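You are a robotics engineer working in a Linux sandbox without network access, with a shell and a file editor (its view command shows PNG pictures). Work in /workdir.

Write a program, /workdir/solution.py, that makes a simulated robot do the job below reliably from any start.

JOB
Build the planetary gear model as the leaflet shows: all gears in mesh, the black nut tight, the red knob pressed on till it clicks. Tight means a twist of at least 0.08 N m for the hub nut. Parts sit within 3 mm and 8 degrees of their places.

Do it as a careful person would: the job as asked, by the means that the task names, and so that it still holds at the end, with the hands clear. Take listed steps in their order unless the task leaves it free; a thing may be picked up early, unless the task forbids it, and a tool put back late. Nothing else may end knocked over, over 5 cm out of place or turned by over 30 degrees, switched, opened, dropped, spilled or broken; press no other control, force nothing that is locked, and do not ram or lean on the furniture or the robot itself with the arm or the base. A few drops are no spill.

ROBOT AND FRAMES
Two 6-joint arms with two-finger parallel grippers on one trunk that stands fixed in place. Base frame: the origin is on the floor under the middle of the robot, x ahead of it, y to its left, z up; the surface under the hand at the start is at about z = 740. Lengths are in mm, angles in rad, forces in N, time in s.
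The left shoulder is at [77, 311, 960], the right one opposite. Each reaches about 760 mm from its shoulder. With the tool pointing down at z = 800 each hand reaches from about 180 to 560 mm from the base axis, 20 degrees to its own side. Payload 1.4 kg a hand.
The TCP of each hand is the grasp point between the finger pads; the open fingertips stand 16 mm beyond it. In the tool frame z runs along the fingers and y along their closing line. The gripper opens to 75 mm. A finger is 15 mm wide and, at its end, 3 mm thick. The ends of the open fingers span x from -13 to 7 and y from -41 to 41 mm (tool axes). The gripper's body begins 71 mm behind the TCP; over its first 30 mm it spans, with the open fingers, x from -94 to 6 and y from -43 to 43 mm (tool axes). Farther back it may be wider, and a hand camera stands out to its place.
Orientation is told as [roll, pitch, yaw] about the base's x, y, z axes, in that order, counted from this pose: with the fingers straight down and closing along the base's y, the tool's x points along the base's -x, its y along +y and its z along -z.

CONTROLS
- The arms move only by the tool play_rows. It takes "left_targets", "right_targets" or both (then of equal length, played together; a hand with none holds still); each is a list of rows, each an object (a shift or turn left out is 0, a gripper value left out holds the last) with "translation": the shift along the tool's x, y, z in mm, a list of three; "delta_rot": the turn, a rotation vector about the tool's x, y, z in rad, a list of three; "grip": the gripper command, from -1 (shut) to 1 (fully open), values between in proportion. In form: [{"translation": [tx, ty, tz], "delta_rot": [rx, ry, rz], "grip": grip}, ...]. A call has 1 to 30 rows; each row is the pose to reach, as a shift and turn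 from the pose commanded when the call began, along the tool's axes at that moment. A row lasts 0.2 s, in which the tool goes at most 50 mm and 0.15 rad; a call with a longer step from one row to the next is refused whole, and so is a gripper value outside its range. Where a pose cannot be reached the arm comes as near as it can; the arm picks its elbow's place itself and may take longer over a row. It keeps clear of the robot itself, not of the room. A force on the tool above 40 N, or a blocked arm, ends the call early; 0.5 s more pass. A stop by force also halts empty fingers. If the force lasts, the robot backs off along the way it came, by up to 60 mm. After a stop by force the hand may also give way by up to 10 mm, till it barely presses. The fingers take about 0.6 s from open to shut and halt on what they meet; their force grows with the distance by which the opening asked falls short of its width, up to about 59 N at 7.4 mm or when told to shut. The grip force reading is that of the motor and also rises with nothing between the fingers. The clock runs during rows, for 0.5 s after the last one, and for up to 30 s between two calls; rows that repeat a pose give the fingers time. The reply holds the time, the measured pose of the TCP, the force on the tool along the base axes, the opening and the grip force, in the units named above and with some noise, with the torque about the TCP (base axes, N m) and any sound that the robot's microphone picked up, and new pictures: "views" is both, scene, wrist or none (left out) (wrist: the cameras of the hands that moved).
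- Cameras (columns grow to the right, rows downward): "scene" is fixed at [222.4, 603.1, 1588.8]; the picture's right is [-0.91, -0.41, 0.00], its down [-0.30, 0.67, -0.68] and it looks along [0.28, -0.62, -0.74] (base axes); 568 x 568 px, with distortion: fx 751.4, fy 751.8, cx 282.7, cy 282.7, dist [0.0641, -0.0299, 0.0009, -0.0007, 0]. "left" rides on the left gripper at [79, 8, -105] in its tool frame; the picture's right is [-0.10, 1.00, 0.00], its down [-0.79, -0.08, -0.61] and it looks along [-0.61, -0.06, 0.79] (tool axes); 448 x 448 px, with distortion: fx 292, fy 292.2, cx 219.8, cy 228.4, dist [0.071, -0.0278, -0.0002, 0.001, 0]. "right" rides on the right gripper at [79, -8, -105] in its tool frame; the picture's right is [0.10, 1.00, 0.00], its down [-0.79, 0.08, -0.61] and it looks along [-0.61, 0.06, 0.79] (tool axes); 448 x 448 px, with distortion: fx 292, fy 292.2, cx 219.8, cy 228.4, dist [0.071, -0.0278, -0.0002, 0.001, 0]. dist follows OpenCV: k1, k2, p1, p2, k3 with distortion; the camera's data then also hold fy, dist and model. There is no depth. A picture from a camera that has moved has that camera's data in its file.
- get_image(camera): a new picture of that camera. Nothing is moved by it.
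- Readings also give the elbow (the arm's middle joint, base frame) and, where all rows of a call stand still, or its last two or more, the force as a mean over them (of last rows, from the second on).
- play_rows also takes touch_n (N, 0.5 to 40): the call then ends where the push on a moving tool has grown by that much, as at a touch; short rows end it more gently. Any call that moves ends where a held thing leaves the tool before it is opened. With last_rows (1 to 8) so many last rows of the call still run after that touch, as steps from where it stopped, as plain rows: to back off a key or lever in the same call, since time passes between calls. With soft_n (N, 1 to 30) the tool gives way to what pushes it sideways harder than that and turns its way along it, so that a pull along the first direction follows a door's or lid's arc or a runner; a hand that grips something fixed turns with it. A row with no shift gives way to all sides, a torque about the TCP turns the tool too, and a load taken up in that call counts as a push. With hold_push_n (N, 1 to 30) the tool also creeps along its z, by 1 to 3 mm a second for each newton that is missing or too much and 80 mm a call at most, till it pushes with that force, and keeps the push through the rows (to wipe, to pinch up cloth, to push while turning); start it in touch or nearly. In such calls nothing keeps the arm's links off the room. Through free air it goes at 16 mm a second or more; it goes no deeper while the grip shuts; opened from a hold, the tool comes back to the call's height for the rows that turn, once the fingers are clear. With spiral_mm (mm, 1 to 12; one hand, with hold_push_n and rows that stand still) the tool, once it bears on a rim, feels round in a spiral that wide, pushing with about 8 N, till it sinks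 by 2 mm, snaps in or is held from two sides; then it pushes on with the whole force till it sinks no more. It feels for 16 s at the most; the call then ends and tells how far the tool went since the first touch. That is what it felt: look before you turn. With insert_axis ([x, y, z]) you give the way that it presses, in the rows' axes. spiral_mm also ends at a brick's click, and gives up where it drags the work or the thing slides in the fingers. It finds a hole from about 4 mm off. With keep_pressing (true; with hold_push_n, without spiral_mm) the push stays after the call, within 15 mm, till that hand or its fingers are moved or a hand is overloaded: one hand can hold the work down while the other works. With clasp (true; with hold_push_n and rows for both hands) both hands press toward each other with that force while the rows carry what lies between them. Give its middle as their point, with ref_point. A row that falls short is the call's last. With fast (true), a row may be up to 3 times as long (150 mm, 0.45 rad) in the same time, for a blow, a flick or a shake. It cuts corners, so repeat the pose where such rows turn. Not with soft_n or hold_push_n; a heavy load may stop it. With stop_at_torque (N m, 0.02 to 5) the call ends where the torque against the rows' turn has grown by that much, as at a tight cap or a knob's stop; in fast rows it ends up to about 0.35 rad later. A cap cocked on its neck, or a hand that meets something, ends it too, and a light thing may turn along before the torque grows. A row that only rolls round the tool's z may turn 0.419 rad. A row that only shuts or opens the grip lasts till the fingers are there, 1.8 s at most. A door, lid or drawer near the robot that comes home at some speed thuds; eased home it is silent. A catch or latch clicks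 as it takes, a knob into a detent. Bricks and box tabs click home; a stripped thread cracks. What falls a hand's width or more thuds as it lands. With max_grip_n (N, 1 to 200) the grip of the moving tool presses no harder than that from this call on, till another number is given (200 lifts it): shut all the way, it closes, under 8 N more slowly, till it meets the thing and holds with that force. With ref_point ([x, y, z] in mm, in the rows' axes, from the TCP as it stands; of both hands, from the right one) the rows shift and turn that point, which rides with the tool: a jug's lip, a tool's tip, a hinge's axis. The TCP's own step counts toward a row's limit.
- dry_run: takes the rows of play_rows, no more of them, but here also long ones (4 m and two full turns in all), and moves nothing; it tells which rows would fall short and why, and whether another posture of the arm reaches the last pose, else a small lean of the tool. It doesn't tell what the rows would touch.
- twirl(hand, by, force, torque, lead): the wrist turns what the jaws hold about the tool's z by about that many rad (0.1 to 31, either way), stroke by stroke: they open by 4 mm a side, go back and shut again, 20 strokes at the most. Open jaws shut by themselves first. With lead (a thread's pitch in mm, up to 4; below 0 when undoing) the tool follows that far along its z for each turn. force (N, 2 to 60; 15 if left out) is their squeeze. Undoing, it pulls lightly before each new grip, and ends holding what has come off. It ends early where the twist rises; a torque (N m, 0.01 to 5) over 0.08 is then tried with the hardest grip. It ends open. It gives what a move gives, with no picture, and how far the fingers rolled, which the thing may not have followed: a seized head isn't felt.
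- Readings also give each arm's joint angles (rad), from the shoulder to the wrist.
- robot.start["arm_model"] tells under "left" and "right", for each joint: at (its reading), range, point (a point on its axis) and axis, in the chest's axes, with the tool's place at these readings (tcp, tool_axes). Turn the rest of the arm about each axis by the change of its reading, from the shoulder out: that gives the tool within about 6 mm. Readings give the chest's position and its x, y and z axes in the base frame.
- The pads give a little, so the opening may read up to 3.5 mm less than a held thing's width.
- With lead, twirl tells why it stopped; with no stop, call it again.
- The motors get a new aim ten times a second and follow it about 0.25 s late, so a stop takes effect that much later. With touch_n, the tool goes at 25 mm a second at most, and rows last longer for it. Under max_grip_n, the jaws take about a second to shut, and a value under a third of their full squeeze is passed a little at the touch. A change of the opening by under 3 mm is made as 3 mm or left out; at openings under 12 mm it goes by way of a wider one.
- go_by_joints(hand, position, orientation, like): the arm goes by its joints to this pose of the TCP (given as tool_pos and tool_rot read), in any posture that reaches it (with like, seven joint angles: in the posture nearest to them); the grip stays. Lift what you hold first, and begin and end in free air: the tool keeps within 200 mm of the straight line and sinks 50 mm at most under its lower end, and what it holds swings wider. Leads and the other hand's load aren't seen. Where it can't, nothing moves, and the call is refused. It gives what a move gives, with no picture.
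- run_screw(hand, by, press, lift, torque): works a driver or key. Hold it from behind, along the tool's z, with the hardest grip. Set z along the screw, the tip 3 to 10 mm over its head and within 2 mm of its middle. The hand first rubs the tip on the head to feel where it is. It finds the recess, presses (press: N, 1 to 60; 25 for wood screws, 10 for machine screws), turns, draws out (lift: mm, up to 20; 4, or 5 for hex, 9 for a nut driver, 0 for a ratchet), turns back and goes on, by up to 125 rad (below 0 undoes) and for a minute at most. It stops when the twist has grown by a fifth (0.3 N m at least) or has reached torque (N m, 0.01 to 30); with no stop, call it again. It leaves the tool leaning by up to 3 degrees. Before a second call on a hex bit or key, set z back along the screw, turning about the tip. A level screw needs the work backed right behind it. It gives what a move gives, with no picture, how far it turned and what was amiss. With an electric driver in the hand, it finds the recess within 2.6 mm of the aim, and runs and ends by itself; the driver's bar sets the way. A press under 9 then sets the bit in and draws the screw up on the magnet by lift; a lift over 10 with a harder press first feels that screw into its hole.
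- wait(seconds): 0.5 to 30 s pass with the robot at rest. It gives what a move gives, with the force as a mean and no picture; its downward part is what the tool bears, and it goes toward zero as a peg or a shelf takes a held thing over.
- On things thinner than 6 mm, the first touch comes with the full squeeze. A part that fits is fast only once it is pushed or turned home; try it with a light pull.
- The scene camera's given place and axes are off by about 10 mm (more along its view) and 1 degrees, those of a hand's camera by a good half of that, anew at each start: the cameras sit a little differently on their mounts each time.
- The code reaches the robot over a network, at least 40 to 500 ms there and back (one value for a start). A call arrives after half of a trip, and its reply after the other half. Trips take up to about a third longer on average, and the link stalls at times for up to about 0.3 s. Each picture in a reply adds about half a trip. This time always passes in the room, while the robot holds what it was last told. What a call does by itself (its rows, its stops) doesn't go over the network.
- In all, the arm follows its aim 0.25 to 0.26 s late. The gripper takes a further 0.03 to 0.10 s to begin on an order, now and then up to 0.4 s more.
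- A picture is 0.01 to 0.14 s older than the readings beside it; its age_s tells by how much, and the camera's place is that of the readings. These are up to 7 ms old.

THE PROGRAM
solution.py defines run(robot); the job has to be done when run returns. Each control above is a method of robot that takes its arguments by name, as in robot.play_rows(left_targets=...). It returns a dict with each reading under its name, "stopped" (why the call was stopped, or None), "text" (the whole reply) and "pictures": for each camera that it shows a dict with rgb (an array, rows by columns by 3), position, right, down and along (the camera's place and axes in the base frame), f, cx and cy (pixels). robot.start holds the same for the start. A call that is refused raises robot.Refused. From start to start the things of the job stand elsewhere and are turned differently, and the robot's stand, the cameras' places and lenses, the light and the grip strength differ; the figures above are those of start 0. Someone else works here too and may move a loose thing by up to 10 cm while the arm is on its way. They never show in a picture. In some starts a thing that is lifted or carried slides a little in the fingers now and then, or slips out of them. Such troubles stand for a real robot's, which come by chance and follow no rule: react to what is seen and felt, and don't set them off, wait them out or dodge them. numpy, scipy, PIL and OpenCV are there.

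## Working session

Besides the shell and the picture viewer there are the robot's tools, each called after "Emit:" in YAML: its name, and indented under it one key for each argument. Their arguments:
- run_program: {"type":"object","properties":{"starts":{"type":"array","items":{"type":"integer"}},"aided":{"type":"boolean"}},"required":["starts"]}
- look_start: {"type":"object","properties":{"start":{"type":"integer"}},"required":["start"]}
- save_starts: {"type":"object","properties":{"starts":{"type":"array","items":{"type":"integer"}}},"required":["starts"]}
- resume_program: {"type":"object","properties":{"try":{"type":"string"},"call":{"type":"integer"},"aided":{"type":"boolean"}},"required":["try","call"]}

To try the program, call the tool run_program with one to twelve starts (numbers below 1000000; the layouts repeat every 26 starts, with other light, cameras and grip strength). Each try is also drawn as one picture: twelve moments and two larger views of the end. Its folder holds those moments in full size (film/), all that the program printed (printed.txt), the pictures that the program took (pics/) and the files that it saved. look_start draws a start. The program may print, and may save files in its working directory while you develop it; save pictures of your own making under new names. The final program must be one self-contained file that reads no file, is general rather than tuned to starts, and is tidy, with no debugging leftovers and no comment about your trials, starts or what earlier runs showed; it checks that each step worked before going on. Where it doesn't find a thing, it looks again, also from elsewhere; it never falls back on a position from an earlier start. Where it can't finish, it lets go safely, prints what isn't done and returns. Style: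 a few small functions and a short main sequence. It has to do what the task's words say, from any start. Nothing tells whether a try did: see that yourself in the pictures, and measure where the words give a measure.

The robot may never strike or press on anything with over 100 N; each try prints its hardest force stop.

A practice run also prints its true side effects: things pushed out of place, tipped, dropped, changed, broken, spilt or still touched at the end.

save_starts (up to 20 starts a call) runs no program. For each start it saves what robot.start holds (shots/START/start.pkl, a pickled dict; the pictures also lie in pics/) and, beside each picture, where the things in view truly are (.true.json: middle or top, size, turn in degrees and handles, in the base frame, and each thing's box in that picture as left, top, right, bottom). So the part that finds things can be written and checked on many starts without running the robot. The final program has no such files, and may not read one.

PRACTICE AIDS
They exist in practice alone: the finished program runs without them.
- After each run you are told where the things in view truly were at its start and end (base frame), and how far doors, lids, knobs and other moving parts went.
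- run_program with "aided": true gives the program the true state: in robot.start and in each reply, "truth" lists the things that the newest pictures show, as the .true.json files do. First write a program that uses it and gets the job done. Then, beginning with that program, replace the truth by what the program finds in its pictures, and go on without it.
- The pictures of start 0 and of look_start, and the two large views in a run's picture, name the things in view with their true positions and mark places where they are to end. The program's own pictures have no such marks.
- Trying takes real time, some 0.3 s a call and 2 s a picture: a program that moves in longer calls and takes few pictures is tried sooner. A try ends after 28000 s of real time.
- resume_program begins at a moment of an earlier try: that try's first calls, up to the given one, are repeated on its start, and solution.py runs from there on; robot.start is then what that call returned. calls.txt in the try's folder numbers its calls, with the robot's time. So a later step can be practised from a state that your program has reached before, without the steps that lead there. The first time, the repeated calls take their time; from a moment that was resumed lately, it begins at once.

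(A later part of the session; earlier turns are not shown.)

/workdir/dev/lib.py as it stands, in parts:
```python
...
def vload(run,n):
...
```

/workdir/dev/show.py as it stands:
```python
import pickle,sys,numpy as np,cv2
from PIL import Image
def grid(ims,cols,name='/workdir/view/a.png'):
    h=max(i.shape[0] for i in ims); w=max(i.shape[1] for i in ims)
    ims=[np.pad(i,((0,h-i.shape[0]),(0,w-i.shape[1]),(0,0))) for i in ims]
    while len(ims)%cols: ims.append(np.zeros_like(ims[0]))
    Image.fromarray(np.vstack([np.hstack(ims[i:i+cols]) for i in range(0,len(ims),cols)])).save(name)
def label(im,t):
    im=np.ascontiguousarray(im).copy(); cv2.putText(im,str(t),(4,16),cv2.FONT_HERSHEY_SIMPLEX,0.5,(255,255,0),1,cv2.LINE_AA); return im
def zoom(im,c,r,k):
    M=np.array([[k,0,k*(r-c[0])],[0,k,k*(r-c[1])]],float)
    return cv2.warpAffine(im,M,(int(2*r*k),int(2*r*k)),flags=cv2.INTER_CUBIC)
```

```bash
cd /workdir/runs; grep -v -E "  hold |land |  base [0-9]|sight |press" 025_start33/log.txt | cut -c1-200 | awk 'NR>=6 && NR<=88' | grep -v "spot \(planet\|sun\|ring\|keeper\|crank\|nut\|knob\)"
```

```text
  94 c60   fingers [0. 0. 0.] 0.0
  94 c60   calibrated 1.45 [(array([ 151.1, -191.8,  207.5,   82.6,   81.2,  333. ]), array([  13.6, -184.8,   -9.5,   -3.1,   -2.8,   -4.2])), (array([119.3,  -5.3,   1.9, -32.7,   2.7,  12.7]), arra
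  94 c60   spot rack [('0.86', array([467., 312.])), ('0.86', array([469., 310.])), ('0.86', array([469., 311.])), ('0.86', array([466., 310.])), ('0.86', array([468., 311.])), ('0.86', array([467., 3
 123 c65   rack [467.  308.2 739.1] [ 0.2  0.1 97. ] 0.53
 123 c65     bearing [474.  256.2 750.2] 1.0 0.60 TRUE-me [-14.    3.8   1.3] foot [752.0, 759.0] tilt 0 yaw -90.0
 123 c65     bearing [461.2 360.5 750.2] 0.0 0.59 TRUE-me [ -1.2 -48.5   1.3] foot [752.0, 759.0] tilt 0 yaw -90.0
 123 c65     bearing [467.6 308.4 750.6] 1.0 0.46 TRUE-me [-7.6  3.6  0.9] foot [752.0, 759.0] tilt 0 yaw -90.0
 123 c65   checkpoint the bearing put on
 123 c65   plan base left [370. 480. 740.] cost 6.63 tilt 0.72 rolls [0.1, 0.5]
 128 c68   plan base left [370. 480. 740.] cost 6.53 tilt 0.72 rolls [0.1, 0.5]
 138 c73      sink [ 0.8  2.2 -1.7] [ 0.2 -0.3  0. ]
 141 c74      sink [ 1.3  1.9 -1.8] [ 0.1 -0.2  0.4]
 144 c75      sink [ 2.2  1.9 -0. ] [ 0.1 -0.3  0.2]
 145 c76      shut 7.3 7.6
 161 c82      put [ 4.4  2.5  0.2  0.  -0.  -0. ]
 215 c107  fingers [-1.3 -0.3 -1.9] 0.5752783666284993
 215 c107  fingers [0. 0. 0.] 0.0
 215 c107  calibrated 0.85 [(array([270.8, -81.7,  10.3,  63.1,  65.4,  61.7]), array([ -30.4, -162.3,    1.8,   89.2,   86.2,   -4.4])), (array([235.4,  -8.2,   8.6, -33.4,  -2.5,  10.4]), array([ 5.
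 215 c107  checkpoint the bearing put on
 215 c107  plan bearing left final cost 1.41 tilt 0.01 rolls [-0.0, -0.1]
 240 c110    notice keeper ['0.60', '0.10']
 240 c110    noticed 36 keeper [563.3 405.2 744.9] [-13.8  58.    0.4] TRUE-me [  -3.3 -113.2   -0.9] foot [740.0, 749.0] tilt 0 yaw 61.0
 240 c110  rack [472.4 305.3 741.5] [  0.4   0.6 103.5] 0.32
 240 c110    bearing [478.5 300.9 744.1] 0.0 0.57 TRUE-me [-18.5  11.1   7.4] foot [752.0, 759.0] tilt 0 yaw -90.0
 240 c110    bearing [454.5 408.5 739.9] 1.0 0.51 TRUE-me [  5.5 -96.5  11.6] foot [752.0, 759.0] tilt 0 yaw -90.0
 240 c110    bearing [462.4 354.1 751.1] 0.0 0.51 TRUE-me [ -2.4 -42.1   0.4] foot [752.0, 759.0] tilt 0 yaw -90.0
 240 c110    noticed 36 bearing [462.4 354.1 754.6] [ 1.2 -6.4  0.8] TRUE-me [ -2.4 -42.1   0.4] foot [752.0, 759.0] tilt 0 yaw -90.0
 240 c110  plan bearing left final cost 1.43 tilt 0.01 rolls [-0.7, -0.1]
 245 c113    notice keeper ['0.60', '0.60']
 245 c113    noticed 37 keeper [564.3 405.8 746. ] [1.  0.6 1. ] TRUE-me [  -4.3 -113.8   -2. ] foot [740.0, 749.0] tilt 0 yaw 61.0
 245 c113  rack [470.2 320.6 742.1] [  0.3   0.3 103.5] 0.34
 245 c113    bearing [455.1 404.9 740.9] 2.0 0.53 TRUE-me [  5.  -92.9  10.6] foot [752.0, 759.0] tilt 0 yaw -90.0
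 245 c113    bearing [463.4 353.8 751.4] 0.0 0.47 TRUE-me [ -3.5 -41.8   0.1] foot [752.0, 759.0] tilt 0 yaw -90.0
 245 c113    noticed 37 bearing [463.5 353.8 754.9] [ 1.  -0.3  0.3] TRUE-me [ -3.5 -41.8   0.1] foot [752.0, 759.0] tilt 0 yaw -90.0
 252 c115     sink [0.3 1.1 1. ] [0.1 0.1 0.1]
 253 c116     shut 20.7 21
 299 c137    settle 45 bearing [ 0.3 -0.2  0.8  0.   0.6 -0.6] 0.51 TRUE-me [ 46.5 -70.   -0.3] foot [755.0, 762.0] tilt 0 yaw -11.0
 299 c137  checkpoint the bearing put on
 299 c137  plan bearing left final cost 1.30 tilt 0.01 rolls [0.1, -0.0]
 305 c141    notice keeper ['0.58', '0.57']
 305 c141    noticed 46 keeper [563.1 405.7 745.5] [-1.3 -0.1 -0.5] TRUE-me [  -3.1 -113.7   -1.5] foot [740.0, 749.0] tilt 0 yaw 61.0
 305 c141  rack [473.1 304.  741. ] [  0.1   0.2 103.5] 0.33
 305 c141    bearing [476.6 304.7 747.7] 19.0 0.43 TRUE-me [-17.6   7.7   4. ] foot [752.0, 759.0] tilt 0 yaw -90.0
 305 c141    noticed 46 bearing [477.6 304.3 751. ] [10.  -4.1 -3.1] TRUE-me [-17.6   7.7   4. ] foot [752.0, 759.0] tilt 0 yaw -90.0
 305 c141  plan bearing left final cost 2.60 tilt 0.09 rolls [-0.4, 0.2]
 309 c144  rack [473.2 304.6 740.2] [  0.9  -0.1 103.5] 0.35
 309 c144    bearing [477.4 301.7 744.5] 1.0 0.44 TRUE-me [-17.4  10.3   7. ] foot [752.0, 759.0] tilt 0 yaw -90.0
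 309 c144    noticed 47 bearing [477.4 301.7 748. ] [-0.2 -2.6 -3. ] TRUE-me [-17.4  10.3   7. ] foot [752.0, 759.0] tilt 0 yaw -90.0
 316 c146     sink [ 0.8  0.1 -1.2] [ 0.2 -0.1 -0.1]
 317 c147     shut 20.7 21
 378 c172    settle 57 bearing [ 0.2 -0.4  9.5  0.9 -0.2  0.2] 0.42 TRUE-me [ 35.2 -61.1  -2.7] foot [762.0, 770.0] tilt 3 yaw -24.0
 384 c177    settle 58 bearing [ 0.  -0.1  8.5  0.1 -0.2  0.2] 0.46 TRUE-me [ 34.3 -63.   -1.2] foot [762.0, 770.0] tilt 3 yaw -24.0
 384 c177    settle 59 bearing [ 0.6 -0.2  8.2 -0.   0.4  0. ] 0.53 TRUE-me [ 33.9 -62.5  -1.3] foot [762.0, 770.0] tilt 3 yaw -24.0
 384 c177  plan bearing left final cost 1.27 tilt 0.00 rolls [-0.0, -0.0]
 392 c181     sink [0.1 0.3 0.9] [ 0.3 -0.   0. ]
 393 c182     shut 20.9 21
 424 c194  checkpoint the bearing put on
 424 c195    settle 65 bearing [ 0.1  0.  -0.1 -0.3  0.4 -1.5] 0.49 TRUE-me [ 33.8 -62.6   0.4] foot [755.0, 762.0] tilt 0 yaw -25.0
 424 c195  checkpoint the bearing put on
 424 c195  plan bearing left final cost 1.33 tilt 0.02 rolls [-0.0, 0.1]
 430 c199  rack [473.4 304.  741.3] [  0.3   0.9 103.2] 0.38
 430 c199  MISHAP Mishap("the bearing isn't where it was") 
 435 c202  checkpoint the bearing put on
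 437 c205  rack [474.4 303.6 741.7] [ -0.    1.3 103.2] 0.36
 442 c210  spot bearing [('0.66', array([560.,   0.])), ('0.65', array([561.,   0.])), ('0.47', array([470., 290.])), ('0.45', array([441., 414.])), ('0.45', array([472., 291.]))]
 448 c214    notice bearing ['0.13', '0.13']
 455 c219  rack [474.  303.6 741.8] [ -0.4   1.2 103.2] 0.35
 460 c224  rack [473.7 303.9 741. ] [ -0.6   0.8 103.2] 0.33
 495 c252  spot bearing [('0.84', array([ 511., -118.])), ('0.80', array([ 414., -169.])), ('0.73', array([563.,   7.])), ('0.67', array([560.,   7.])), ('0.58', array([ 518., -126.])), ('0.56', array
 504 c257    notice bearing ['0.16', '0.15']
 510 c262    notice bearing ['0.20', '0.13']
 522 c268    notice bearing ['0.15', '0.15']
 522 c268  MISHAP Mishap('the bearing is nowhere to be seen') 
 526 c271  checkpoint the bearing put on
 529 c274    notice bearing ['0.15', '0.16']
 534 c279  spot bearing [('0.66', array([560.,   8.])), ('0.63', array([560.,  10.])), ('0.43', array([877., 108.])), ('0.40', array([842.,  33.])), ('0.37', array([844., 131.]))]
```

```bash
cd /workdir/runs; for s in 32 33; do grep -E "sight |calibrated|fingers|spot base" 025_start$s/log.txt | cut -c1-330; done; cd ../dev; cat > t1.py <<'E'
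from lib import *
ims=[]
for run,ns in (('025_start32',(0,4,5,12,13,14)),('025_start33',(12,13,14,15,16,17))):
  for n in ns:
    v=vload(run,n); ims.append(label(v.rgb,run[-2:]+' '+str(n)))
grid(ims,4)
E
python t1.py
```

```text
  41 c32   spot base [('0.85', array([662.,   8.])), ('0.85', array([662.,   9.])), ('0.84', array([662.,   9.])), ('0.81', array([652.,   9.])), ('0.80', array([653.,  10.])), ('0.79', array([647.,  44.]))]
  51 c36   sight 12 [640.7  35.  737.1] [0.8 2.7 0.7] 0.43
  55 c38   sight 13 [651.8  43.2 733.8] [ 0.6 -0.4  1.3] 0.43
  58 c40   sight 14 [645.6  35.4 731.5] [ 0.7 -0.4  0.9] 0.45
  62 c42   sight 15 [639.6  30.2 738.7] [ 0.3 -2.5  0.8] 0.48
  73 c46   sight 16 [642.5  10.7 740.6] [-2.4 -2.1  1. ] 0.44
  76 c48   sight 17 [636.6  18.3 744. ] [-0.5 -1.5  0.9] 0.51
  80 c50   sight 18 [645.9  15.1 744.8] [-2.3  0.3  0.5] 0.46
  83 c52   sight 19 [637.2  16.2 751.6] [-1.4 -1.5  0.8] 0.48
  87 c54   sight 20 [640.9  13.2 745.5] [-1.9 -1.5  0.9] 0.54
  91 c56   sight 21 [636.7  14.4 750.1] [-2.1 -1.6  0.6] 0.50
  91 c56   fingers [ 0.9 -5.4  2.1] 0.579428807722214
  91 c56   fingers [ 2.3 -1.3  3.6] 0.20405618632819514
  91 c56   calibrated 0.97 [(array([ 40.3, -13.4,  -4.3,  48.1, -34.4, -44.1]), array([  8. , -12.2,  -8.6,  -3.2, -14.3,   5.5])), (array([ -1.1,  -0.3,  -0.4,  41.2,  -4.1, -11.5]), array([ 3.4,  3.4, -1.2, -5.3, -6.7,  6.7]))] TRUE-me [11.3  2.8 -1. ] foot [740.0, 804.0] tilt 0 yaw 0.0
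 195 c97   sight 28 [382.9 421.5 744. ] [ 1.1 -2.2 89.2] 0.45
 208 c101  sight 29 [387.  421.2 741.4] [ 0.4 -0.3 89.4] 0.51
 211 c103  sight 30 [386.1 421.3 742. ] [ 0.9 -0.4 89.6] 0.62
 215 c105  sight 31 [387.7 419.7 742.5] [ 0.3 -0.2 89.6] 0.56
 219 c107  sight 32 [385.5 418.8 742.1] [ 0.4  0.3 89.5] 0.58
 223 c109  sight 33 [396.5 428.2 738.1] [-0.3 -0.2 89.4] 0.44
 227 c111  sight 34 [387.4 418.4 741.8] [-0.1  0.2 89.4] 0.59
 230 c113  sight 35 [387.1 418.9 741.1] [ 0.4 -0.  89.4] 0.57
 230 c113  fingers [-1.1 -0.4 -1.9] 0.5773436251578387
 230 c113  fingers [ 1.7 -2.1  5.3] 0.1788351941400622
 230 c113  calibrated 0.80 [(array([ 26.6,  -8.7,  -1.6,  48.4, -18.6, -35.3]), array([  6.3,  -9.8, -11.1,   3.2, -10.7,   5.5])), (array([-7.1, -4.4, 13.5, 31.5, -5. , -7.2]), array([ 3.3,  3.8, -1.3, -5.7, -9. ,  9.1]))] TRUE-me [12.9  1.9 -1. ] foot [740.0, 804.0] tilt 0 yaw 90.0
  38 c32   spot base [('0.72', array([612.,  53.])), ('0.72', array([613.,  52.])), ('0.72', array([612.,  52.])), ('0.63', array([622.,  45.])), ('0.62', array([622.,  45.])), ('0.62', array([623.,  46.]))]
  48 c36   sight 12 [757.9 143.3 750.7] [ 10.6  -7.8 -82.4] 0.49
  51 c38   sight 13 [789.8 176.  730.6] [ -1.3 -12.1 101.1] 0.48
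  55 c40   sight 14 [744.6 143.5 754.3] [   4.6   14.9 -146.2] 0.45
  59 c42   sight 15 [632.6  34.7 722. ] [  2.2  -2.8 -78.1] 0.41
  62 c44   sight 16 [631.1  61.5 707.6] [ -3.3   2.9 -78.2] 0.48
  65 c46   sight 17 [629.   51.3 723. ] [  2.5  -1.4 -78.1] 0.33
  76 c50   sight 18 [632.8  41.6 732.7] [ -0.3   1.1 -78.9] 0.47
  79 c52   sight 19 [629.7  43.7 734.6] [ -0.2   2.  -79.3] 0.54
  83 c54   sight 20 [630.4  48.2 733.9] [  0.    2.4 -79.2] 0.49
  86 c56   sight 21 [632.1  47.7 732.2] [ -0.1   1.9 -79. ] 0.48
  90 c58   sight 22 [629.1  52.3 734.3] [ -0.    2.6 -79.1] 0.54
  94 c60   sight 23 [628.   52.4 734.6] [  0.2   2.9 -79.5] 0.46
  94 c60   fingers [-2.4 -1.5 -1.9] 0.5722368321170479
  94 c60   fingers [0. 0. 0.] 0.0
  94 c60   calibrated 1.45 [(array([ 151.1, -191.8,  207.5,   82.6,   81.2,  333. ]), array([  13.6, -184.8,   -9.5,   -3.1,   -2.8,   -4.2])), (array([119.3,  -5.3,   1.9, -32.7,   2.7,  12.7]), array([ 5.2, -2.3, -2.1,  7.1,  1.8,  0.5]))] TRUE-me [-32.7 -70.   -1. ] foot [740.0, 804.0] tilt 0 yaw -79.0
 178 c90   sight 28 [422.3 453.9 748.9] [-6.9 -6.4 18.1] 0.54
 193 c95   sight 29 [364.7 477.3 738.6] [ 0.2  0.3 -1.3] 0.60
 196 c97   sight 30 [364.6 479.3 738.8] [ 0.6  0.3 -0.8] 0.54
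 200 c99   sight 31 [365.9 477.8 740.1] [ 0.2  0.2 -1.1] 0.57
 203 c101  sight 32 [365.1 476.8 741.1] [-0.   0.3 -1.3] 0.64
 207 c103  sight 33 [369.2 479.6 737.8] [ 0.4 -0.3 -1. ] 0.50
 212 c105  sight 34 [366.5 478.2 739.5] [ 0.2  0.1 -1.2] 0.53
 215 c107  sight 35 [367.7 476.6 739.9] [ 0.1 -0.5 -1.3] 0.54
 215 c107  fingers [-1.3 -0.3 -1.9] 0.5752783666284993
 215 c107  fingers [0. 0. 0.] 0.0
 215 c107  calibrated 0.85 [(array([270.8, -81.7,  10.3,  63.1,  65.4,  61.7]), array([ -30.4, -162.3,    1.8,   89.2,   86.2,   -4.4])), (array([235.4,  -8.2,   8.6, -33.4,  -2.5,  10.4]), array([ 5.4, -2.4, -2.8,  5.2, -1.5, -0. ]))] TRUE-me [ 37.6 -70.9  -1. ] foot [740.0, 804.0] tilt 0 yaw -8.0
```

View /workdir/view/a.png

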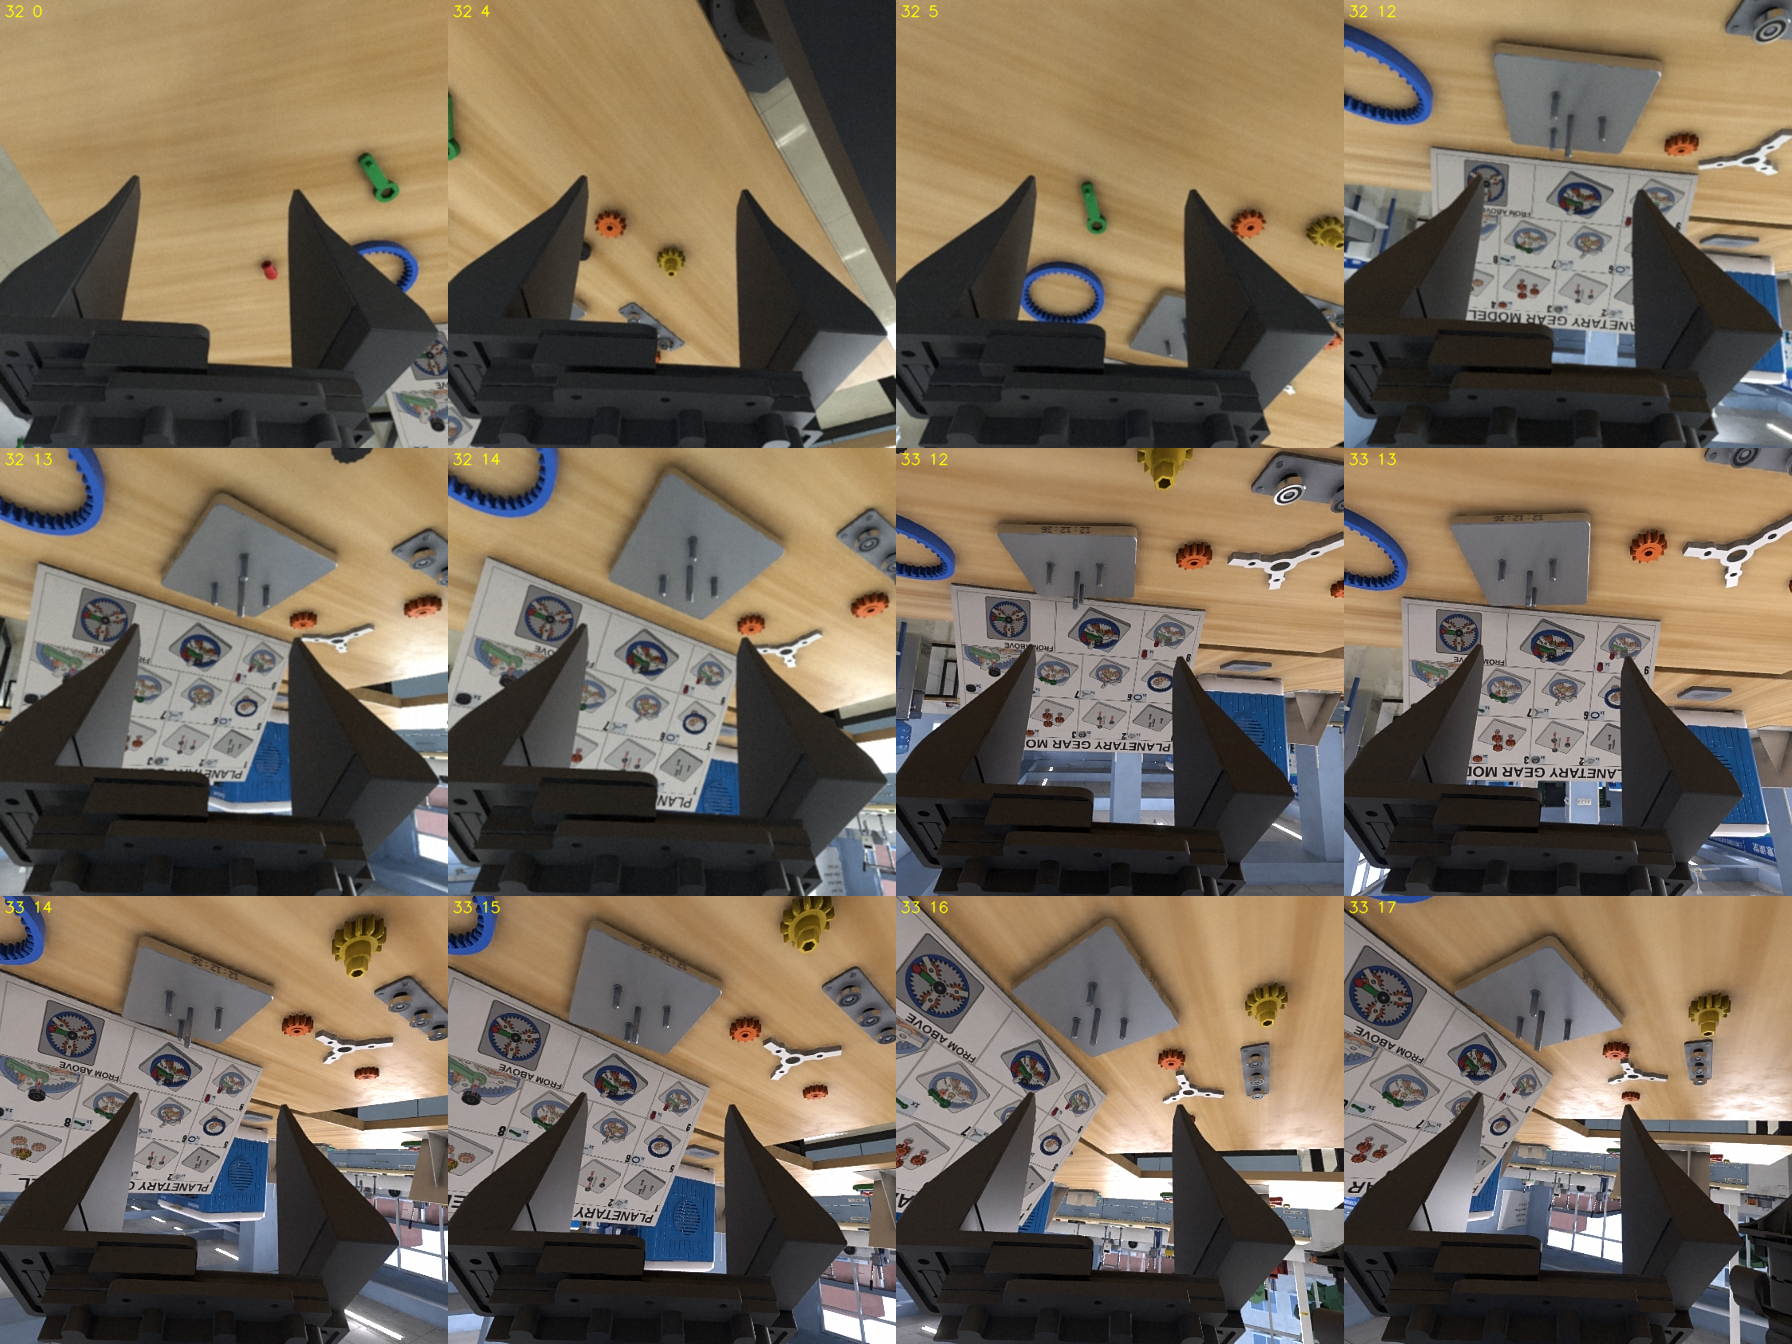

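```bash
cd /workdir/runs; grep -v -E "  hold |land |  base [0-9]|sight |press" 025_start36/log.txt | cut -c1-190 | awk '($1>=95 && $1<=262) || ($1>=640 && $1<=812)' | grep -v "spot \(sun\|ring\|crank\|nut\|knob\)"
```

```text
 123 c64   fingers [-0.1  0.7  0.5] 0.5497955428465513
 123 c64   fingers [0.2 0.4 2.6] 0.5759452610402669
 123 c64   calibrated 0.66 [(array([-62.6,  12.9,   3.5,  72.4,  19. ,  27.6]), array([ -1.7,  -0.7,   1.9,  -7.8, -17.6,   0.3])), (array([-60.3,   3.3,  -7.4, -51.2,  45.2,  22.4]), array(
 123 c64   spot rack [('0.75', array([463., 140.])), ('0.75', array([464., 141.])), ('0.75', array([463., 140.])), ('0.71', array([466., 145.])), ('0.71', array([468., 148.])), ('0.63', arra
 123 c64   spot planet [('0.85', array([532., -79.])), ('0.82', array([530., -86.])), ('0.81', array([533., -81.])), ('0.80', array([529., -76.])), ('0.78', array([765., 160.])), ('0.78', ar
 123 c64   spot keeper [('0.70', array([631., 155.])), ('0.65', array([640., 159.])), ('0.58', array([636., 148.])), ('0.58', array([628., 155.])), ('0.42', array([634., 154.]))]
 151 c70   rack [463.3 142.1 737.2] [ 0.2  0.5 86.5] 0.48
 151 c70     bearing [467.4 194.5 747.8] 0.0 0.55 TRUE-me [-7.4 17.5  3.7] foot [752.0, 759.0] tilt 0 yaw -90.0
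 151 c70     bearing [460.3 102.7 745.5] 25.0 0.50 TRUE-me [-2.1 17.9  3.4] foot [745.0, 760.0] tilt 24 yaw -88.0
 151 c70     bearing [463.9 142.  748.9] 1.0 0.41 TRUE-me [-4.  18.   2.6] foot [752.0, 759.0] tilt 0 yaw -90.0
 151 c70   checkpoint the bearing put on
 151 c70   plan bearing left final cost 2.01 tilt 0.44 rolls [-1.0, -0.4]
 158 c73     notice sun ['0.48', '0.48']
 158 c73     noticed 28 sun [375.2 151.9 756.2] [-0.8 -3.5 -2.3] TRUE-me [-5.2 13.1  1.8] foot [740.0, 777.0] tilt 0 yaw -7.0
 158 c73   rack [464.9 140.3 734.3] [-0.2  1.1 86.2] 0.50
 158 c73     bearing [464.6 139.8 746.3] 1.0 0.60 TRUE-me [ -6.7 -17.8   2.2] foot [745.0, 760.0] tilt 24 yaw -88.0
 158 c73     bearing [460.5 100.1 743.9] 23.0 0.40 TRUE-me [-2.4 20.5  4.9] foot [745.0, 760.0] tilt 24 yaw -88.0
 158 c73     noticed 28 bearing [460.4 101.5 747.1] [ 0.3 -2.7 -1.6] TRUE-me [-2.4 20.5  4.9] foot [745.0, 760.0] tilt 24 yaw -88.0
 158 c73   plan bearing left final cost 1.87 tilt 0.41 rolls [-1.0, -0.4]
 162 c76   rack [464.9 139.  735.4] [ 0.2  0.9 86.3] 0.46
 162 c76     bearing [464.9 139.3 747.5] 1.0 0.60 TRUE-me [ -6.9 -17.3   1. ] foot [745.0, 760.0] tilt 24 yaw -88.0
 162 c76     bearing [468.1 192.2 747.2] 1.0 0.57 TRUE-me [-8.1 19.8  4.3] foot [752.0, 759.0] tilt 0 yaw -90.0
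 162 c76   MISHAP Mishap("the bearing isn't where it was") 
 168 c79   checkpoint the bearing put on
 168 c79   plan bearing left final cost 1.40 tilt 0.01 rolls [0.0, -0.2]
 173 c82     notice planet ['0.49', '0.50']
 173 c82     noticed 30 planet [517.  210.3 747.9] [-2.2 -1.1 -0.1] TRUE-me [-6.  20.7  0.1] foot [740.0, 755.0] tilt 0 yaw 78.0
 173 c82   rack [463.  142.5 738.1] [ 0.5  1.  86.5] 0.53
 173 c82     bearing [466.7 194.3 749.6] 1.0 0.54 TRUE-me [-6.8 17.7  1.9] foot [752.0, 759.0] tilt 0 yaw -90.0
 173 c82     bearing [459.3 103.1 747. ] 23.0 0.49 TRUE-me [-1.4 17.5  1.8] foot [745.0, 760.0] tilt 24 yaw -88.0
 173 c82     bearing [463.7 142.  750. ] 1.0 0.45 TRUE-me [-3.8 18.   1.5] foot [752.0, 759.0] tilt 0 yaw -90.0
 173 c82     noticed 30 bearing [463.8 142.  753.5] [-0.1  0.   1.1] TRUE-me [-3.8 18.   1.5] foot [752.0, 759.0] tilt 0 yaw -90.0
 173 c82   plan bearing left final cost 1.35 tilt 0.02 rolls [0.0, -0.2]
 176 c85     notice planet ['0.51', '0.51']
 176 c85     noticed 31 planet [517.3 210.2 747.2] [ 0.3 -0.1 -0.7] TRUE-me [-6.3 20.8  0.8] foot [740.0, 755.0] tilt 0 yaw 78.0
 176 c85   rack [463.3 142.  737.8] [ 0.6  0.5 86.8] 0.50
 176 c85     bearing [466.9 194.  749.6] 1.0 0.58 TRUE-me [-6.9 18.   1.9] foot [752.0, 759.0] tilt 0 yaw -90.0
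 176 c85     bearing [464.1 141.7 749.6] 1.0 0.44 TRUE-me [-4.1 18.3  1.9] foot [752.0, 759.0] tilt 0 yaw -90.0
 176 c85     bearing [460.  102.7 746.5] 23.0 0.38 TRUE-me [-2.1 17.9  2.3] foot [745.0, 760.0] tilt 24 yaw -88.0
 176 c85     noticed 31 bearing [464.1 141.7 753.1] [ 0.3 -0.3 -0.4] TRUE-me [-4.1 18.3  1.9] foot [752.0, 759.0] tilt 0 yaw -90.0
 184 c87      sink [ 1.1 -0.1  0.6] [ 0.1 -0.3  0. ]
 185 c88      shut 20.8 21
 235 c109    settle 39 bearing [-0.1 -0.1  0.4  0.2  0.1 -0.4] 0.39 TRUE-me [ 9.2 13.5  1.1] foot [755.0, 762.0] tilt 0 yaw -133.0
 235 c109  checkpoint the bearing put on
 235 c109  plan bearing left final cost 2.12 tilt 0.01 rolls [-0.1, 1.5]
 242 c113    notice planet ['0.48', '0.48']
 242 c113    noticed 40 planet [517.3 211.2 746.4] [-0.   1.  -0.8] TRUE-me [-6.3 19.8  1.6] foot [740.0, 755.0] tilt 0 yaw 78.0
 242 c113    notice sun ['0.47', '0.47']
 242 c113    noticed 40 sun [374.2 152.5 755.6] [-1.   0.6 -0.7] TRUE-me [-4.2 12.5  2.4] foot [740.0, 777.0] tilt 0 yaw -7.0
 242 c113  rack [463.1 143.1 737.2] [ 0.7  0.4 86.8] 0.52
 242 c113    bearing [459.6 103.  745.8] 25.0 0.47 TRUE-me [-1.8 17.5  3. ] foot [745.0, 760.0] tilt 24 yaw -88.0
 242 c113    bearing [466.9 194.5 749.2] 1.0 0.44 TRUE-me [-6.9 17.5  2.3] foot [752.0, 759.0] tilt 0 yaw -90.0
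 242 c113    noticed 40 bearing [466.9 194.5 752.7] [-0.5  0.1  1.5] TRUE-me [-6.9 17.5  2.3] foot [752.0, 759.0] tilt 0 yaw -90.0
 242 c113  plan bearing left final cost 2.06 tilt 0.02 rolls [-0.1, 1.5]
 247 c116    notice planet ['0.46', '0.46']
 247 c116    noticed 41 planet [517.6 210.9 747. ] [ 0.3 -0.3  0.6] TRUE-me [-6.6 20.1  1. ] foot [740.0, 755.0] tilt 0 yaw 78.0
 247 c116  rack [463.3 142.8 737.8] [ 1.   0.3 86.8] 0.52
 247 c116    bearing [459.5 103.5 746.3] 20.0 0.49 TRUE-me [-1.6 17.4  2.4] foot [745.0, 760.0] tilt 24 yaw -88.0
 247 c116  MISHAP Mishap("the bearing isn't where it was") 
 253 c119  checkpoint the bearing put on
 260 c124  rack [463.1 142.2 738. ] [ 0.4  0.9 86.5] 0.51
 260 c124    bearing [466.9 194.  749. ] 2.0 0.62 TRUE-me [-6.9 17.9  2.5] foot [752.0, 759.0] tilt 0 yaw -90.0
 260 c124    bearing [459.1 102.9 746.8] 24.0 0.55 TRUE-me [-1.3 17.7  2. ] foot [745.0, 760.0] tilt 24 yaw -88.0
 260 c124    noticed 42 bearing [459.3 104.3 750. ] [-1.2  2.8  2.9] TRUE-me [-1.3 17.7  2. ] foot [745.0, 760.0] tilt 24 yaw -88.0
 260 c124  plan bearing left final cost 2.64 tilt 0.42 rolls [-1.3, 1.5]
 640 c299    notice planet ['0.54', '0.53']
 640 c299    noticed 90 planet [756.9 159.3 745.3] [ 0.9 -0.5 -0.4] TRUE-me [-4.9 32.7  2.7] foot [740.0, 755.0] tilt 0 yaw -100.0
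 640 c299  drag planet left cost 2.33 tilt 1.05
 644 c300     drag from 0 [-1.1 -0.5  1.  -0.   0.  -0. ]
 651 c302     drag to [-0.3  2.8 -2.7  0.   0.   0. ]
 653 c304    notice keeper ['0.63']
 653 c304    noticed 92 keeper [628.6 152.9 740.6] [ 0.1 -1.2 -2. ] TRUE-me [-17.6  26.1   3.4] foot [740.0, 749.0] tilt 0 yaw 90.0
 653 c304    notice planet ['0.54', '0.54', '0.02']
 653 c304    noticed 92 planet [688.1 176.  745. ] [-68.8  16.7  -0.2] TRUE-me [-5.1 29.   3. ] foot [740.0, 755.0] tilt 0 yaw -98.0
 653 c304  checkpoint the planet put on
 653 c304  plan planet left [ 410. -220.  740.] cost 3.69 tilt 0.71 rolls [-0.0, 0.2]
 662 c308    notice planet ['0.52', '0.51']
 662 c308    noticed 93 planet [688.7 175.5 745.7] [ 0.6 -0.4  0.7] TRUE-me [-5.7 29.5  2.3] foot [740.0, 755.0] tilt 0 yaw -98.0
 662 c308  plan planet left [ 410. -220.  740.] cost 3.50 tilt 0.72 rolls [-0.0, 0.2]
 666 c311    notice keeper ['0.63']
 666 c311    noticed 94 keeper [628.9 155.9 741.4] [0.3 2.9 0.7] TRUE-me [-17.9  23.1   2.6] foot [740.0, 749.0] tilt 0 yaw 90.0
 666 c311    notice planet ['0.24']
 666 c311  MISHAP Mishap("the planet isn't where it was") 
 672 c314  checkpoint the planet put on
 676 c317    notice planet []
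 682 c322  spot planet [('0.76', array([689., 173.])), ('0.71', array([686., 176.]))]
 686 c325    notice planet []
 729 c354  spot planet [('0.77', array([699., 179.])), ('0.73', array([691., 167.])), ('0.71', array([692., 173.])), ('0.62', array([687., 181.])), ('0.47', array([347., -76.])), ('0.44', ar
 736 c358    notice planet ['0.52', '0.51']
 736 c358    noticed 111 planet [687.6 175.6 745.4] [-11.6  -3.1  -2.6] TRUE-me [-4.6 29.4  2.6] foot [740.0, 755.0] tilt 0 yaw -98.0
 736 c358  plan planet left [ 410. -220.  740.] cost 3.51 tilt 0.72 rolls [-0.0, 0.2]
 740 c361    notice planet ['0.52', '0.52']
 740 c361    noticed 112 planet [688.3 176.4 745.8] [0.7 0.8 0.3] TRUE-me [-5.3 28.6  2.2] foot [740.0, 755.0] tilt 0 yaw -98.0
 740 c361  plan planet left [ 410. -220.  740.] cost 3.51 tilt 0.72 rolls [-0.0, 0.2]
 744 c364    notice keeper ['0.62']
 744 c364    noticed 113 keeper [628.6 153.3 741.2] [-0.3 -2.5 -0.2] TRUE-me [-17.6  25.7   2.8] foot [740.0, 749.0] tilt 0 yaw 90.0
 744 c364    notice planet ['0.24']
 744 c364  MISHAP Mishap("the planet isn't where it was") 
 750 c367  checkpoint the planet put on
 754 c370    notice planet []
 760 c375  spot planet [('0.76', array([689., 174.])), ('0.71', array([687., 175.]))]
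 764 c378    notice planet ['0.50', '0.51']
 764 c378    noticed 117 planet [688.  175.3 746.1] [-1.   1.6 -1.9] TRUE-me [-5.  29.7  1.9] foot [740.0, 755.0] tilt 0 yaw -98.0
 764 c378  plan planet left [ 410. -220.  740.] cost 3.52 tilt 0.72 rolls [-0.0, 0.2]
 769 c381    notice planet ['0.51', '0.51']
 769 c381    noticed 118 planet [688.5 175.4 745.8] [ 0.5  0.1 -0.3] TRUE-me [-5.5 29.6  2.2] foot [740.0, 755.0] tilt 0 yaw -98.0
 769 c381  plan planet left [ 410. -220.  740.] cost 3.51 tilt 0.72 rolls [-0.0, 0.2]
 772 c384    notice keeper ['0.63']
 772 c384    noticed 119 keeper [628.7 153.2 741.2] [ 0.1 -0.1 -0. ] TRUE-me [-17.7  25.8   2.8] foot [740.0, 749.0] tilt 0 yaw 90.0
 772 c384    notice planet ['0.24']
 772 c384  MISHAP Mishap("the planet isn't where it was") 
 778 c387  checkpoint the planet put on
 781 c390    notice planet []
 787 c395  spot planet [('0.76', array([689., 174.])), ('0.71', array([686., 174.]))]
 791 c398    notice planet ['0.51', '0.51']
 791 c398    noticed 123 planet [687.6 175.7 745.9] [-1.1  2.1 -2.1] TRUE-me [-4.6 29.3  2.1] foot [740.0, 755.0] tilt 0 yaw -98.0
 791 c398  plan planet left [ 410. -220.  740.] cost 3.52 tilt 0.72 rolls [-0.0, 0.2]
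 795 c401    notice planet ['0.51', '0.52']
 795 c401    noticed 124 planet [688.8 175.2 745.6] [ 1.2 -0.6 -0.3] TRUE-me [-5.8 29.8  2.4] foot [740.0, 755.0] tilt 0 yaw -98.0
 795 c401  plan planet left [ 410. -220.  740.] cost 3.52 tilt 0.72 rolls [-0.0, 0.2]
 799 c404    notice keeper ['0.62']
 799 c404    noticed 125 keeper [628.5 153.2 741.2] [-0.2  0.   0. ] TRUE-me [-17.5  25.8   2.8] foot [740.0, 749.0] tilt 0 yaw 90.0
 799 c404    notice planet ['0.24']
 799 c404  MISHAP Mishap("the planet isn't where it was") 
 805 c407  checkpoint the planet put on
 808 c410    notice planet []
```

```bash
cd /workdir/runs; grep -v -E "land |sight |spot " 025_start37/log.txt | cut -c1-170 | awk '($1>=120 && $1<=300)' | grep -v "spot \(sun\|ring\|crank\|nut\|knob\)"; echo ......; grep -v -E "  base [0-9]|land |settle [0-9]* crank" 025_start37/log.txt | cut -c1-170 | awk '($1>=1740 && $1<=1940)'
```

```text
 126 c67     notice keeper ['0.60', '0.59']
 126 c67     noticed 25 keeper [618.3  63.  745.6] [ 1.5 -3.1  1.1] TRUE-me [-16.3  17.   -1.6] foot [740.0, 749.0] tilt 0 yaw 90.0
 126 c67     base 25 [ 0.  -0.1 -0.2  0.   0.1  0. ] 0.64
 126 c67   plan base right [330. 220. 740.] cost 5.35 tilt 0.45 rolls [0.4, -0.0]
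 129 c70     notice keeper ['0.13', '0.57']
 129 c70     noticed 26 keeper [617.6  62.9 745.8] [-0.7 -0.1  0.2] TRUE-me [-15.6  17.1  -1.8] foot [740.0, 749.0] tilt 0 yaw 90.0
 129 c70     base 26 [-0.2  0.2 -0.2  0.  -0.   0.2] 0.64
 136 c72      sink [-0.8  1.4 -1.8] [-0.1  0.1  0.4]
 137 c73      shut 7.2 7.6
 142 c75      robot: ['stopped in row 5 (right hand): the held thing left the tool; the commanded pose is now the measured one']
 142 c75   MISHAP Mishap('stopped in row 5 (right hand): the held thing left the tool; the commanded pose is now the measured one') 
 142 c76   checkpoint the bearing put on
 144 c79      resync right False [ 0.1 -0.1  0.   0.   0.   0. ]
 148 c81     base 27 [-6.6 13.6  1.5 -0.   0.  -0.3] 0.21
 148 c81     base 27 [-32.8  -8.    0.2  -0.    0.   -0. ] 0.60
 148 c81   plan base right [330. 220. 740.] cost 5.38 tilt 0.45 rolls [0.4, -0.0]
 152 c84     notice keeper ['0.60', '0.60']
 152 c84     noticed 28 keeper [617.8  62.9 746.1] [0.1 0.  0.3] TRUE-me [-15.8  17.1  -2.1] foot [740.0, 749.0] tilt 0 yaw 90.0
 152 c84     base 28 [-1.  -0.1 -0.1  0.   0.1  0.1] 0.64
 152 c84   plan base right [330. 220. 740.] cost 5.35 tilt 0.45 rolls [0.4, -0.0]
 155 c87     notice keeper ['0.12', '0.56']
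 155 c87     noticed 29 keeper [617.2  62.9 745.9] [-0.6  0.  -0.2] TRUE-me [-15.2  17.1  -1.9] foot [740.0, 749.0] tilt 0 yaw 90.0
 155 c87     base 29 [-0.6  0.2 -0.2  0.  -0.   0. ] 0.64
 162 c89      sink [-0.9  0.5 -2.4] [-0.1  0.2  0.3]
 163 c90      shut 7.2 7.6
 178 c96      put [ 2.9  3.9 -3.4  0.  -0.   0. ]
 211 c116     resync left False [0.  0.1 0.  0.  0.  0. ]
 242 c130  fingers [-1.   0.  -2.2] 0.5980407034409806
 242 c130  fingers [1.1 0.6 1.4] 0.5899057394985033
 242 c130  calibrated 0.81 [(array([-27.4,   2.5,  -1.1,  28.7, -14.9,   5.2]), array([-4.8, -0.8,  0.5, -3.6, 11.3,  0.2])), (array([-29.1,   2.7,  -5. , -46.9,  -6.2, -
 242 c130  checkpoint the bearing put on
 242 c130  plan bearing left final cost 1.59 tilt 0.04 rolls [-0.1, -0.1]
 258 c133  rack [460.8  46.2 740. ] [ 1.4  0.5 87.9] 0.57
 258 c133    bearing [461.3  46.6 752. ] 1.0 0.61 TRUE-me [-1.4 13.5 -0.5] foot [752.0, 759.0] tilt 0 yaw -90.0
 258 c133    bearing [459.3  -6.  751.5] 1.0 0.59 TRUE-me [ 0.6 14.  -0. ] foot [752.0, 759.0] tilt 0 yaw -90.0
 258 c133    bearing [463.2  98.6 752.4] 1.0 0.55 TRUE-me [-3.3 13.4 -0.9] foot [752.0, 759.0] tilt 0 yaw -90.0
 258 c133    noticed 43 bearing [463.3  98.6 755.9] [ 0.3  0.4 -1.5] TRUE-me [-3.3 13.4 -0.9] foot [752.0, 759.0] tilt 0 yaw -90.0
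 258 c133  plan bearing left final cost 1.36 tilt 0.03 rolls [-0.1, -0.1]
 261 c136  rack [462.3  45.7 739.4] [ 1.   0.8 87.9] 0.53
 261 c136    bearing [460.9  -6.7 751.2] 1.0 0.61 TRUE-me [-1.  14.8  0.3] foot [752.0, 759.0] tilt 0 yaw -90.0
 261 c136    bearing [464.3  47.5 751.3] 1.0 0.53 TRUE-me [-4.3 12.5  0.2] foot [752.0, 759.0] tilt 0 yaw -90.0
 261 c136    bearing [464.7  98.1 751.3] 1.0 0.51 TRUE-me [-4.8 13.9  0.2] foot [752.0, 759.0] tilt 0 yaw -90.0
 261 c136    noticed 44 bearing [464.8  98.1 754.8] [ 1.5 -0.5 -1.1] TRUE-me [-4.8 13.9  0.2] foot [752.0, 759.0] tilt 0 yaw -90.0
 267 c138     sink [1.3 0.9 1. ] [-0.1 -0.4  0.1]
 268 c139     shut 20.2 21
 277 c144    hold 45 [ 0.1 -0.3  0.2  0.   0.5  0.1] 0.46
 277 c144    base 45 [ 1.7  3.2 -4.3  0.  -0.   0.5] 0.08
 277 c144    base 45 [-28.1  -2.7  -0.9   0.    0.   -0.8] 0.27
 279 c146    hold 46 [-0.  -0.   0.1  0.   0.2  0. ] 0.47
 279 c146    base 46 [ 1.3  3.8 -4.1  0.   0.   0.7] 0.08
 279 c146    base 46 [-27.4  -3.6  -1.5   0.    0.   -0.9] 0.27
 281 c148    hold 47 [-0.  -0.   0.   0.   0.  -0.1] 0.48
 281 c148    base 47 [ 1.7  3.6 -4.2 -0.   0.   1.3] 0.08
 281 c148    base 47 [-25.6  -4.2  -1.9   0.    0.   -0.7] 0.27
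 283 c150    hold 48 [-0.   0.  -0.   0.   0.1 -0.1] 0.50
 283 c150    base 48 [ 0.1  1.4 -4.7  0.   0.   0.4] 0.08
 283 c150    base 48 [-24.1  -5.   -1.8   0.    0.   -0.7] 0.26
 283 c150  MISHAP Mishap("the base isn't where it was") 
 290 c155    hold 49 [ 0.   0.  -0.  -0.  -0.1 -0.1] 0.45
 293 c156     put [ 2.9 -0.7  0.8 -0.  -0.   0. ]
......
1741 c855    hold 208 [ 0.4  0.  -0.1 -0.2 -0.2  0.6] 0.28
1741 c855    hold 208 [ 5.4  0.2 -4.8  0.1 11.7 -0.3] 0.40
1743 c857    hold 209 [ 0.3  0.1 -0.5  0.1  0.1 -0.2] 0.45
1747 c859    hold 210 [ 0.1  0.1 -0.2  0.1  0.1 -0.6] 0.42
1752 c861    hold 211 [ 0.1 -0.  -0.2  0.   0.5  0.1] 0.41
1752 c861     press 0.1 [-1.7 -0.4  6.4 -0.8  2.  -0.3] TRUE-me [-11.   10.2  -0.6] foot [791.0, 822.0] tilt 55 yaw 88.0
1759 c863    hold 212 [-0.1  0.  -0.6  0.1 -0.2 -0.1] 0.38
1759 c863     press 0.25 [-0.2 -0.4  5.3 -0.1 -0.4 -1.1] TRUE-me [-11.   10.2   0.6] foot [790.0, 821.0] tilt 57 yaw 88.0
1766 c865    hold 213 [-0.3  0.  -0.7  0.1  0.1 -0.3] 0.38
1766 c865     press 0.45 [ 1.5 -0.5  4.3  0.  -0.1 -0.3] TRUE-me [-11.9   9.1   0.5] foot [791.0, 820.0] tilt 63 yaw 89.0
1773 c867    hold 214 [-0.5  0.  -0.4  0.1 -0.1 -0.1] 0.35
1773 c867    hold 214 [-0.2  0.1 -1.   0.1 -0.9 -0.3] 0.36
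1773 c867     press 0.7 [ 3.4 -0.6  3.6 -0.2 -1.1 -0. ] TRUE-me [-12.6   9.8   1. ] foot [791.0, 819.0] tilt 67 yaw 89.0
1780 c869    hold 215 [-0.2  0.  -0.1  0.1 -0.2 -0.2] 0.36
1780 c869     press 1 [ 3.9 -0.6  3.4  0.  -1.   0.3] TRUE-me [-12.   10.    1.4] foot [791.0, 819.0] tilt 69 yaw 89.0
1787 c871    hold 216 [-2.2 -0.  -0.6  0.2 -0.1 -1.4] 0.23
1787 c871    hold 216 [-8.  -0.2  3.1  0.2 -8.7 -1.4] 0.34
1787 c871     press 1 [ 17.7  -1.9  -1.9  -1.4 -11.    0.9] TRUE-me [-20.3  10.7   7. ] foot [794.0, 816.0] tilt 87 yaw 88.0
1793 c875    hold 217 [-0.  -0.   0.1  0.  -0.8 -0.5] 0.41
1797 c877    hold 218 [ 0.  -0.1 -0.3 -0.1  0.8  0.2] 0.33
1797 c877    hold 218 [-0.1 -0.1 -0.1 -0.   1.8 -0.1] 0.34
1801 c879    hold 219 [ 0.1 -0.1  0.2  0.1 -1.  -0.5] 0.38
1801 c879     press 0.1 [-0.  -0.5 -0.9  0.  -1.4  0.6] TRUE-me [-19.4  10.7   7.9] foot [798.0, 822.0] tilt 99 yaw 86.0
1808 c881    hold 220 [ 0.   0.1 -0.1  0.1 -0.7 -0.3] 0.39
1808 c881     press 0.25 [-0.7 -0.4 -0.8  0.3  0.7 -0. ] TRUE-me [-18.7   9.6   8.4] foot [797.0, 821.0] tilt 101 yaw 86.0
1815 c883    hold 221 [ 0.2  0.  -0.2  0.  -0.3 -0.2] 0.39
1815 c883     press 0.45 [-0.6 -0.5 -0.7 -0.5 -0.6 -0. ] TRUE-me [-18.4   9.9   8.9] foot [797.0, 821.0] tilt 100 yaw 86.0
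1822 c885    hold 222 [ 0.1  0.  -0.2 -0.1 -0.4  0.2] 0.39
1822 c885     press 0.7 [-0.8 -0.5 -0.7 -0.1 -0.1  0.3] TRUE-me [-18.6  11.1   8.1] foot [797.0, 821.0] tilt 100 yaw 85.0
1829 c887    hold 223 [ 0.   0.  -0.  -0.1  0.1  0.2] 0.39
1829 c887     press 1 [-1.  -0.4 -0.6  0.5  0.4 -0.2] TRUE-me [-18.6  11.2   8.5] foot [797.0, 821.0] tilt 101 yaw 85.0
1836 c889    hold 224 [ 0.   0.  -0.  -0.  -0.2  0.1] 0.38
1836 c889     press 1 [-1.  -0.4 -0.5 -0.  -0.3 -0.5] TRUE-me [-17.7  10.    8.6] foot [797.0, 821.0] tilt 100 yaw 85.0
1843 c891    hold 225 [ 0.2  0.  -0.2  0.1 -0.4 -0.3] 0.38
1843 c891     press None [-1.2 -0.4 -0.5 -0.9 -0.4  0.5] TRUE-me [-18.1  10.4   7.9] foot [797.0, 821.0] tilt 101 yaw 85.0
1848 c895    settle 226 knob [ 0.1  0.2  0.2 -0.9  0.2 -1.5] 0.14 TRUE-me [-86.3  28.3 -51.7] foot [736.0, 762.0] tilt 90 yaw -28.0
1855 c900    settle 227 knob [ 0.1  0.1 15.2  0.2  0.3  0. ] 0.09 TRUE-me [-82.4  28.2 -71.2] foot [736.0, 762.0] tilt 90 yaw -28.0
1855 c900    settle 228 knob [ 0.1  0.   0.8  0.1  0.6 -0.9] 0.09 TRUE-me [-83.2  28.4 -54.9] foot [736.0, 762.0] tilt 90 yaw -28.0
1855 c900  MISHAP Mishap("the knob isn't on its seat") 
1855 c900  checkpoint the knob put on
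1861 c903    notice knob []
1867 c908  spot knob [('0.84', array([286., 329.])), ('0.83', array([287., 328.])), ('0.74', array([287., 330.])), ('0.74', array([287., 329.]))]
1871 c911    notice knob ['0.63', '0.32']
1871 c911    noticed 232 knob [286.2 328.5 749.5] [ 0.7 -0.4  0.6] TRUE-me [-11.2   7.5  -0.5] foot [736.0, 762.0] tilt 90 yaw -28.0
1876 c915  plan knob left [330.  80. 740.] cost 3.90 tilt 0.68 rolls [0.5, -1.0]
1883 c918    notice knob ['0.64', '0.38', '0.64']
1883 c918    noticed 234 knob [285.7 329.2 749.2] [-0.5  0.8 -0.3] TRUE-me [-10.7   6.8  -0.2] foot [736.0, 762.0] tilt 90 yaw -28.0
1883 c918  plan knob left [310.  60. 740.] cost 3.56 tilt 0.67 rolls [0.5, -0.9]
1888 c922    notice knob ['0.63', '0.30', '0.63']
1888 c922    noticed 235 knob [285.8 329.3 749.7] [0.  0.1 0.6] TRUE-me [-10.8   6.7  -0.7] foot [736.0, 762.0] tilt 90 yaw -28.0
1895 c924     sink [ 0.2  0.2 -7.9] [ 0.5 -0.6 -0.1]
1898 c925     sink [ 0.6  0.5 -8.3] [ 0.7 -0.6 -0.2]
1901 c926     sink [-0.1 -0.6 -7.1] [ 0.5 -0.5 -0.4]
1901 c926  MISHAP Mishap("the fingers don't get round the knob") 
1905 c929  checkpoint the knob put on
1912 c933  plan knob left [310.  60. 740.] cost 3.80 tilt 0.72 rolls [0.4, -0.9]
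1920 c937    notice knob ['0.63', '0.41', '0.63']
1920 c937    noticed 237 knob [286.  329.7 749.3] [ 0.3  0.4 -0.4] TRUE-me [-11.    6.3  -0.3] foot [736.0, 762.0] tilt 90 yaw -28.0
1920 c937  plan knob left [310.  60. 740.] cost 3.65 tilt 0.72 rolls [0.4, -0.9]
1925 c941    notice knob ['0.62', '0.33', '0.62']
1925 c941    noticed 238 knob [285.7 329.4 749.1] [-0.4 -0.4 -0.3] TRUE-me [-10.7   6.6  -0.1] foot [736.0, 762.0] tilt 90 yaw -28.0
1932 c943     sink [  0.5   0.8 -12.2] [ 1.1 -0.6 -0.2]
1935 c944     sink [  1.1   0.4 -11.9] [ 0.9 -0.7 -0.2]
1938 c945     sink [ -0.3   0.3 -12. ] [ 1.1 -0.8 -0.5]
1938 c945  MISHAP Mishap("the fingers don't get round the knob") 
```

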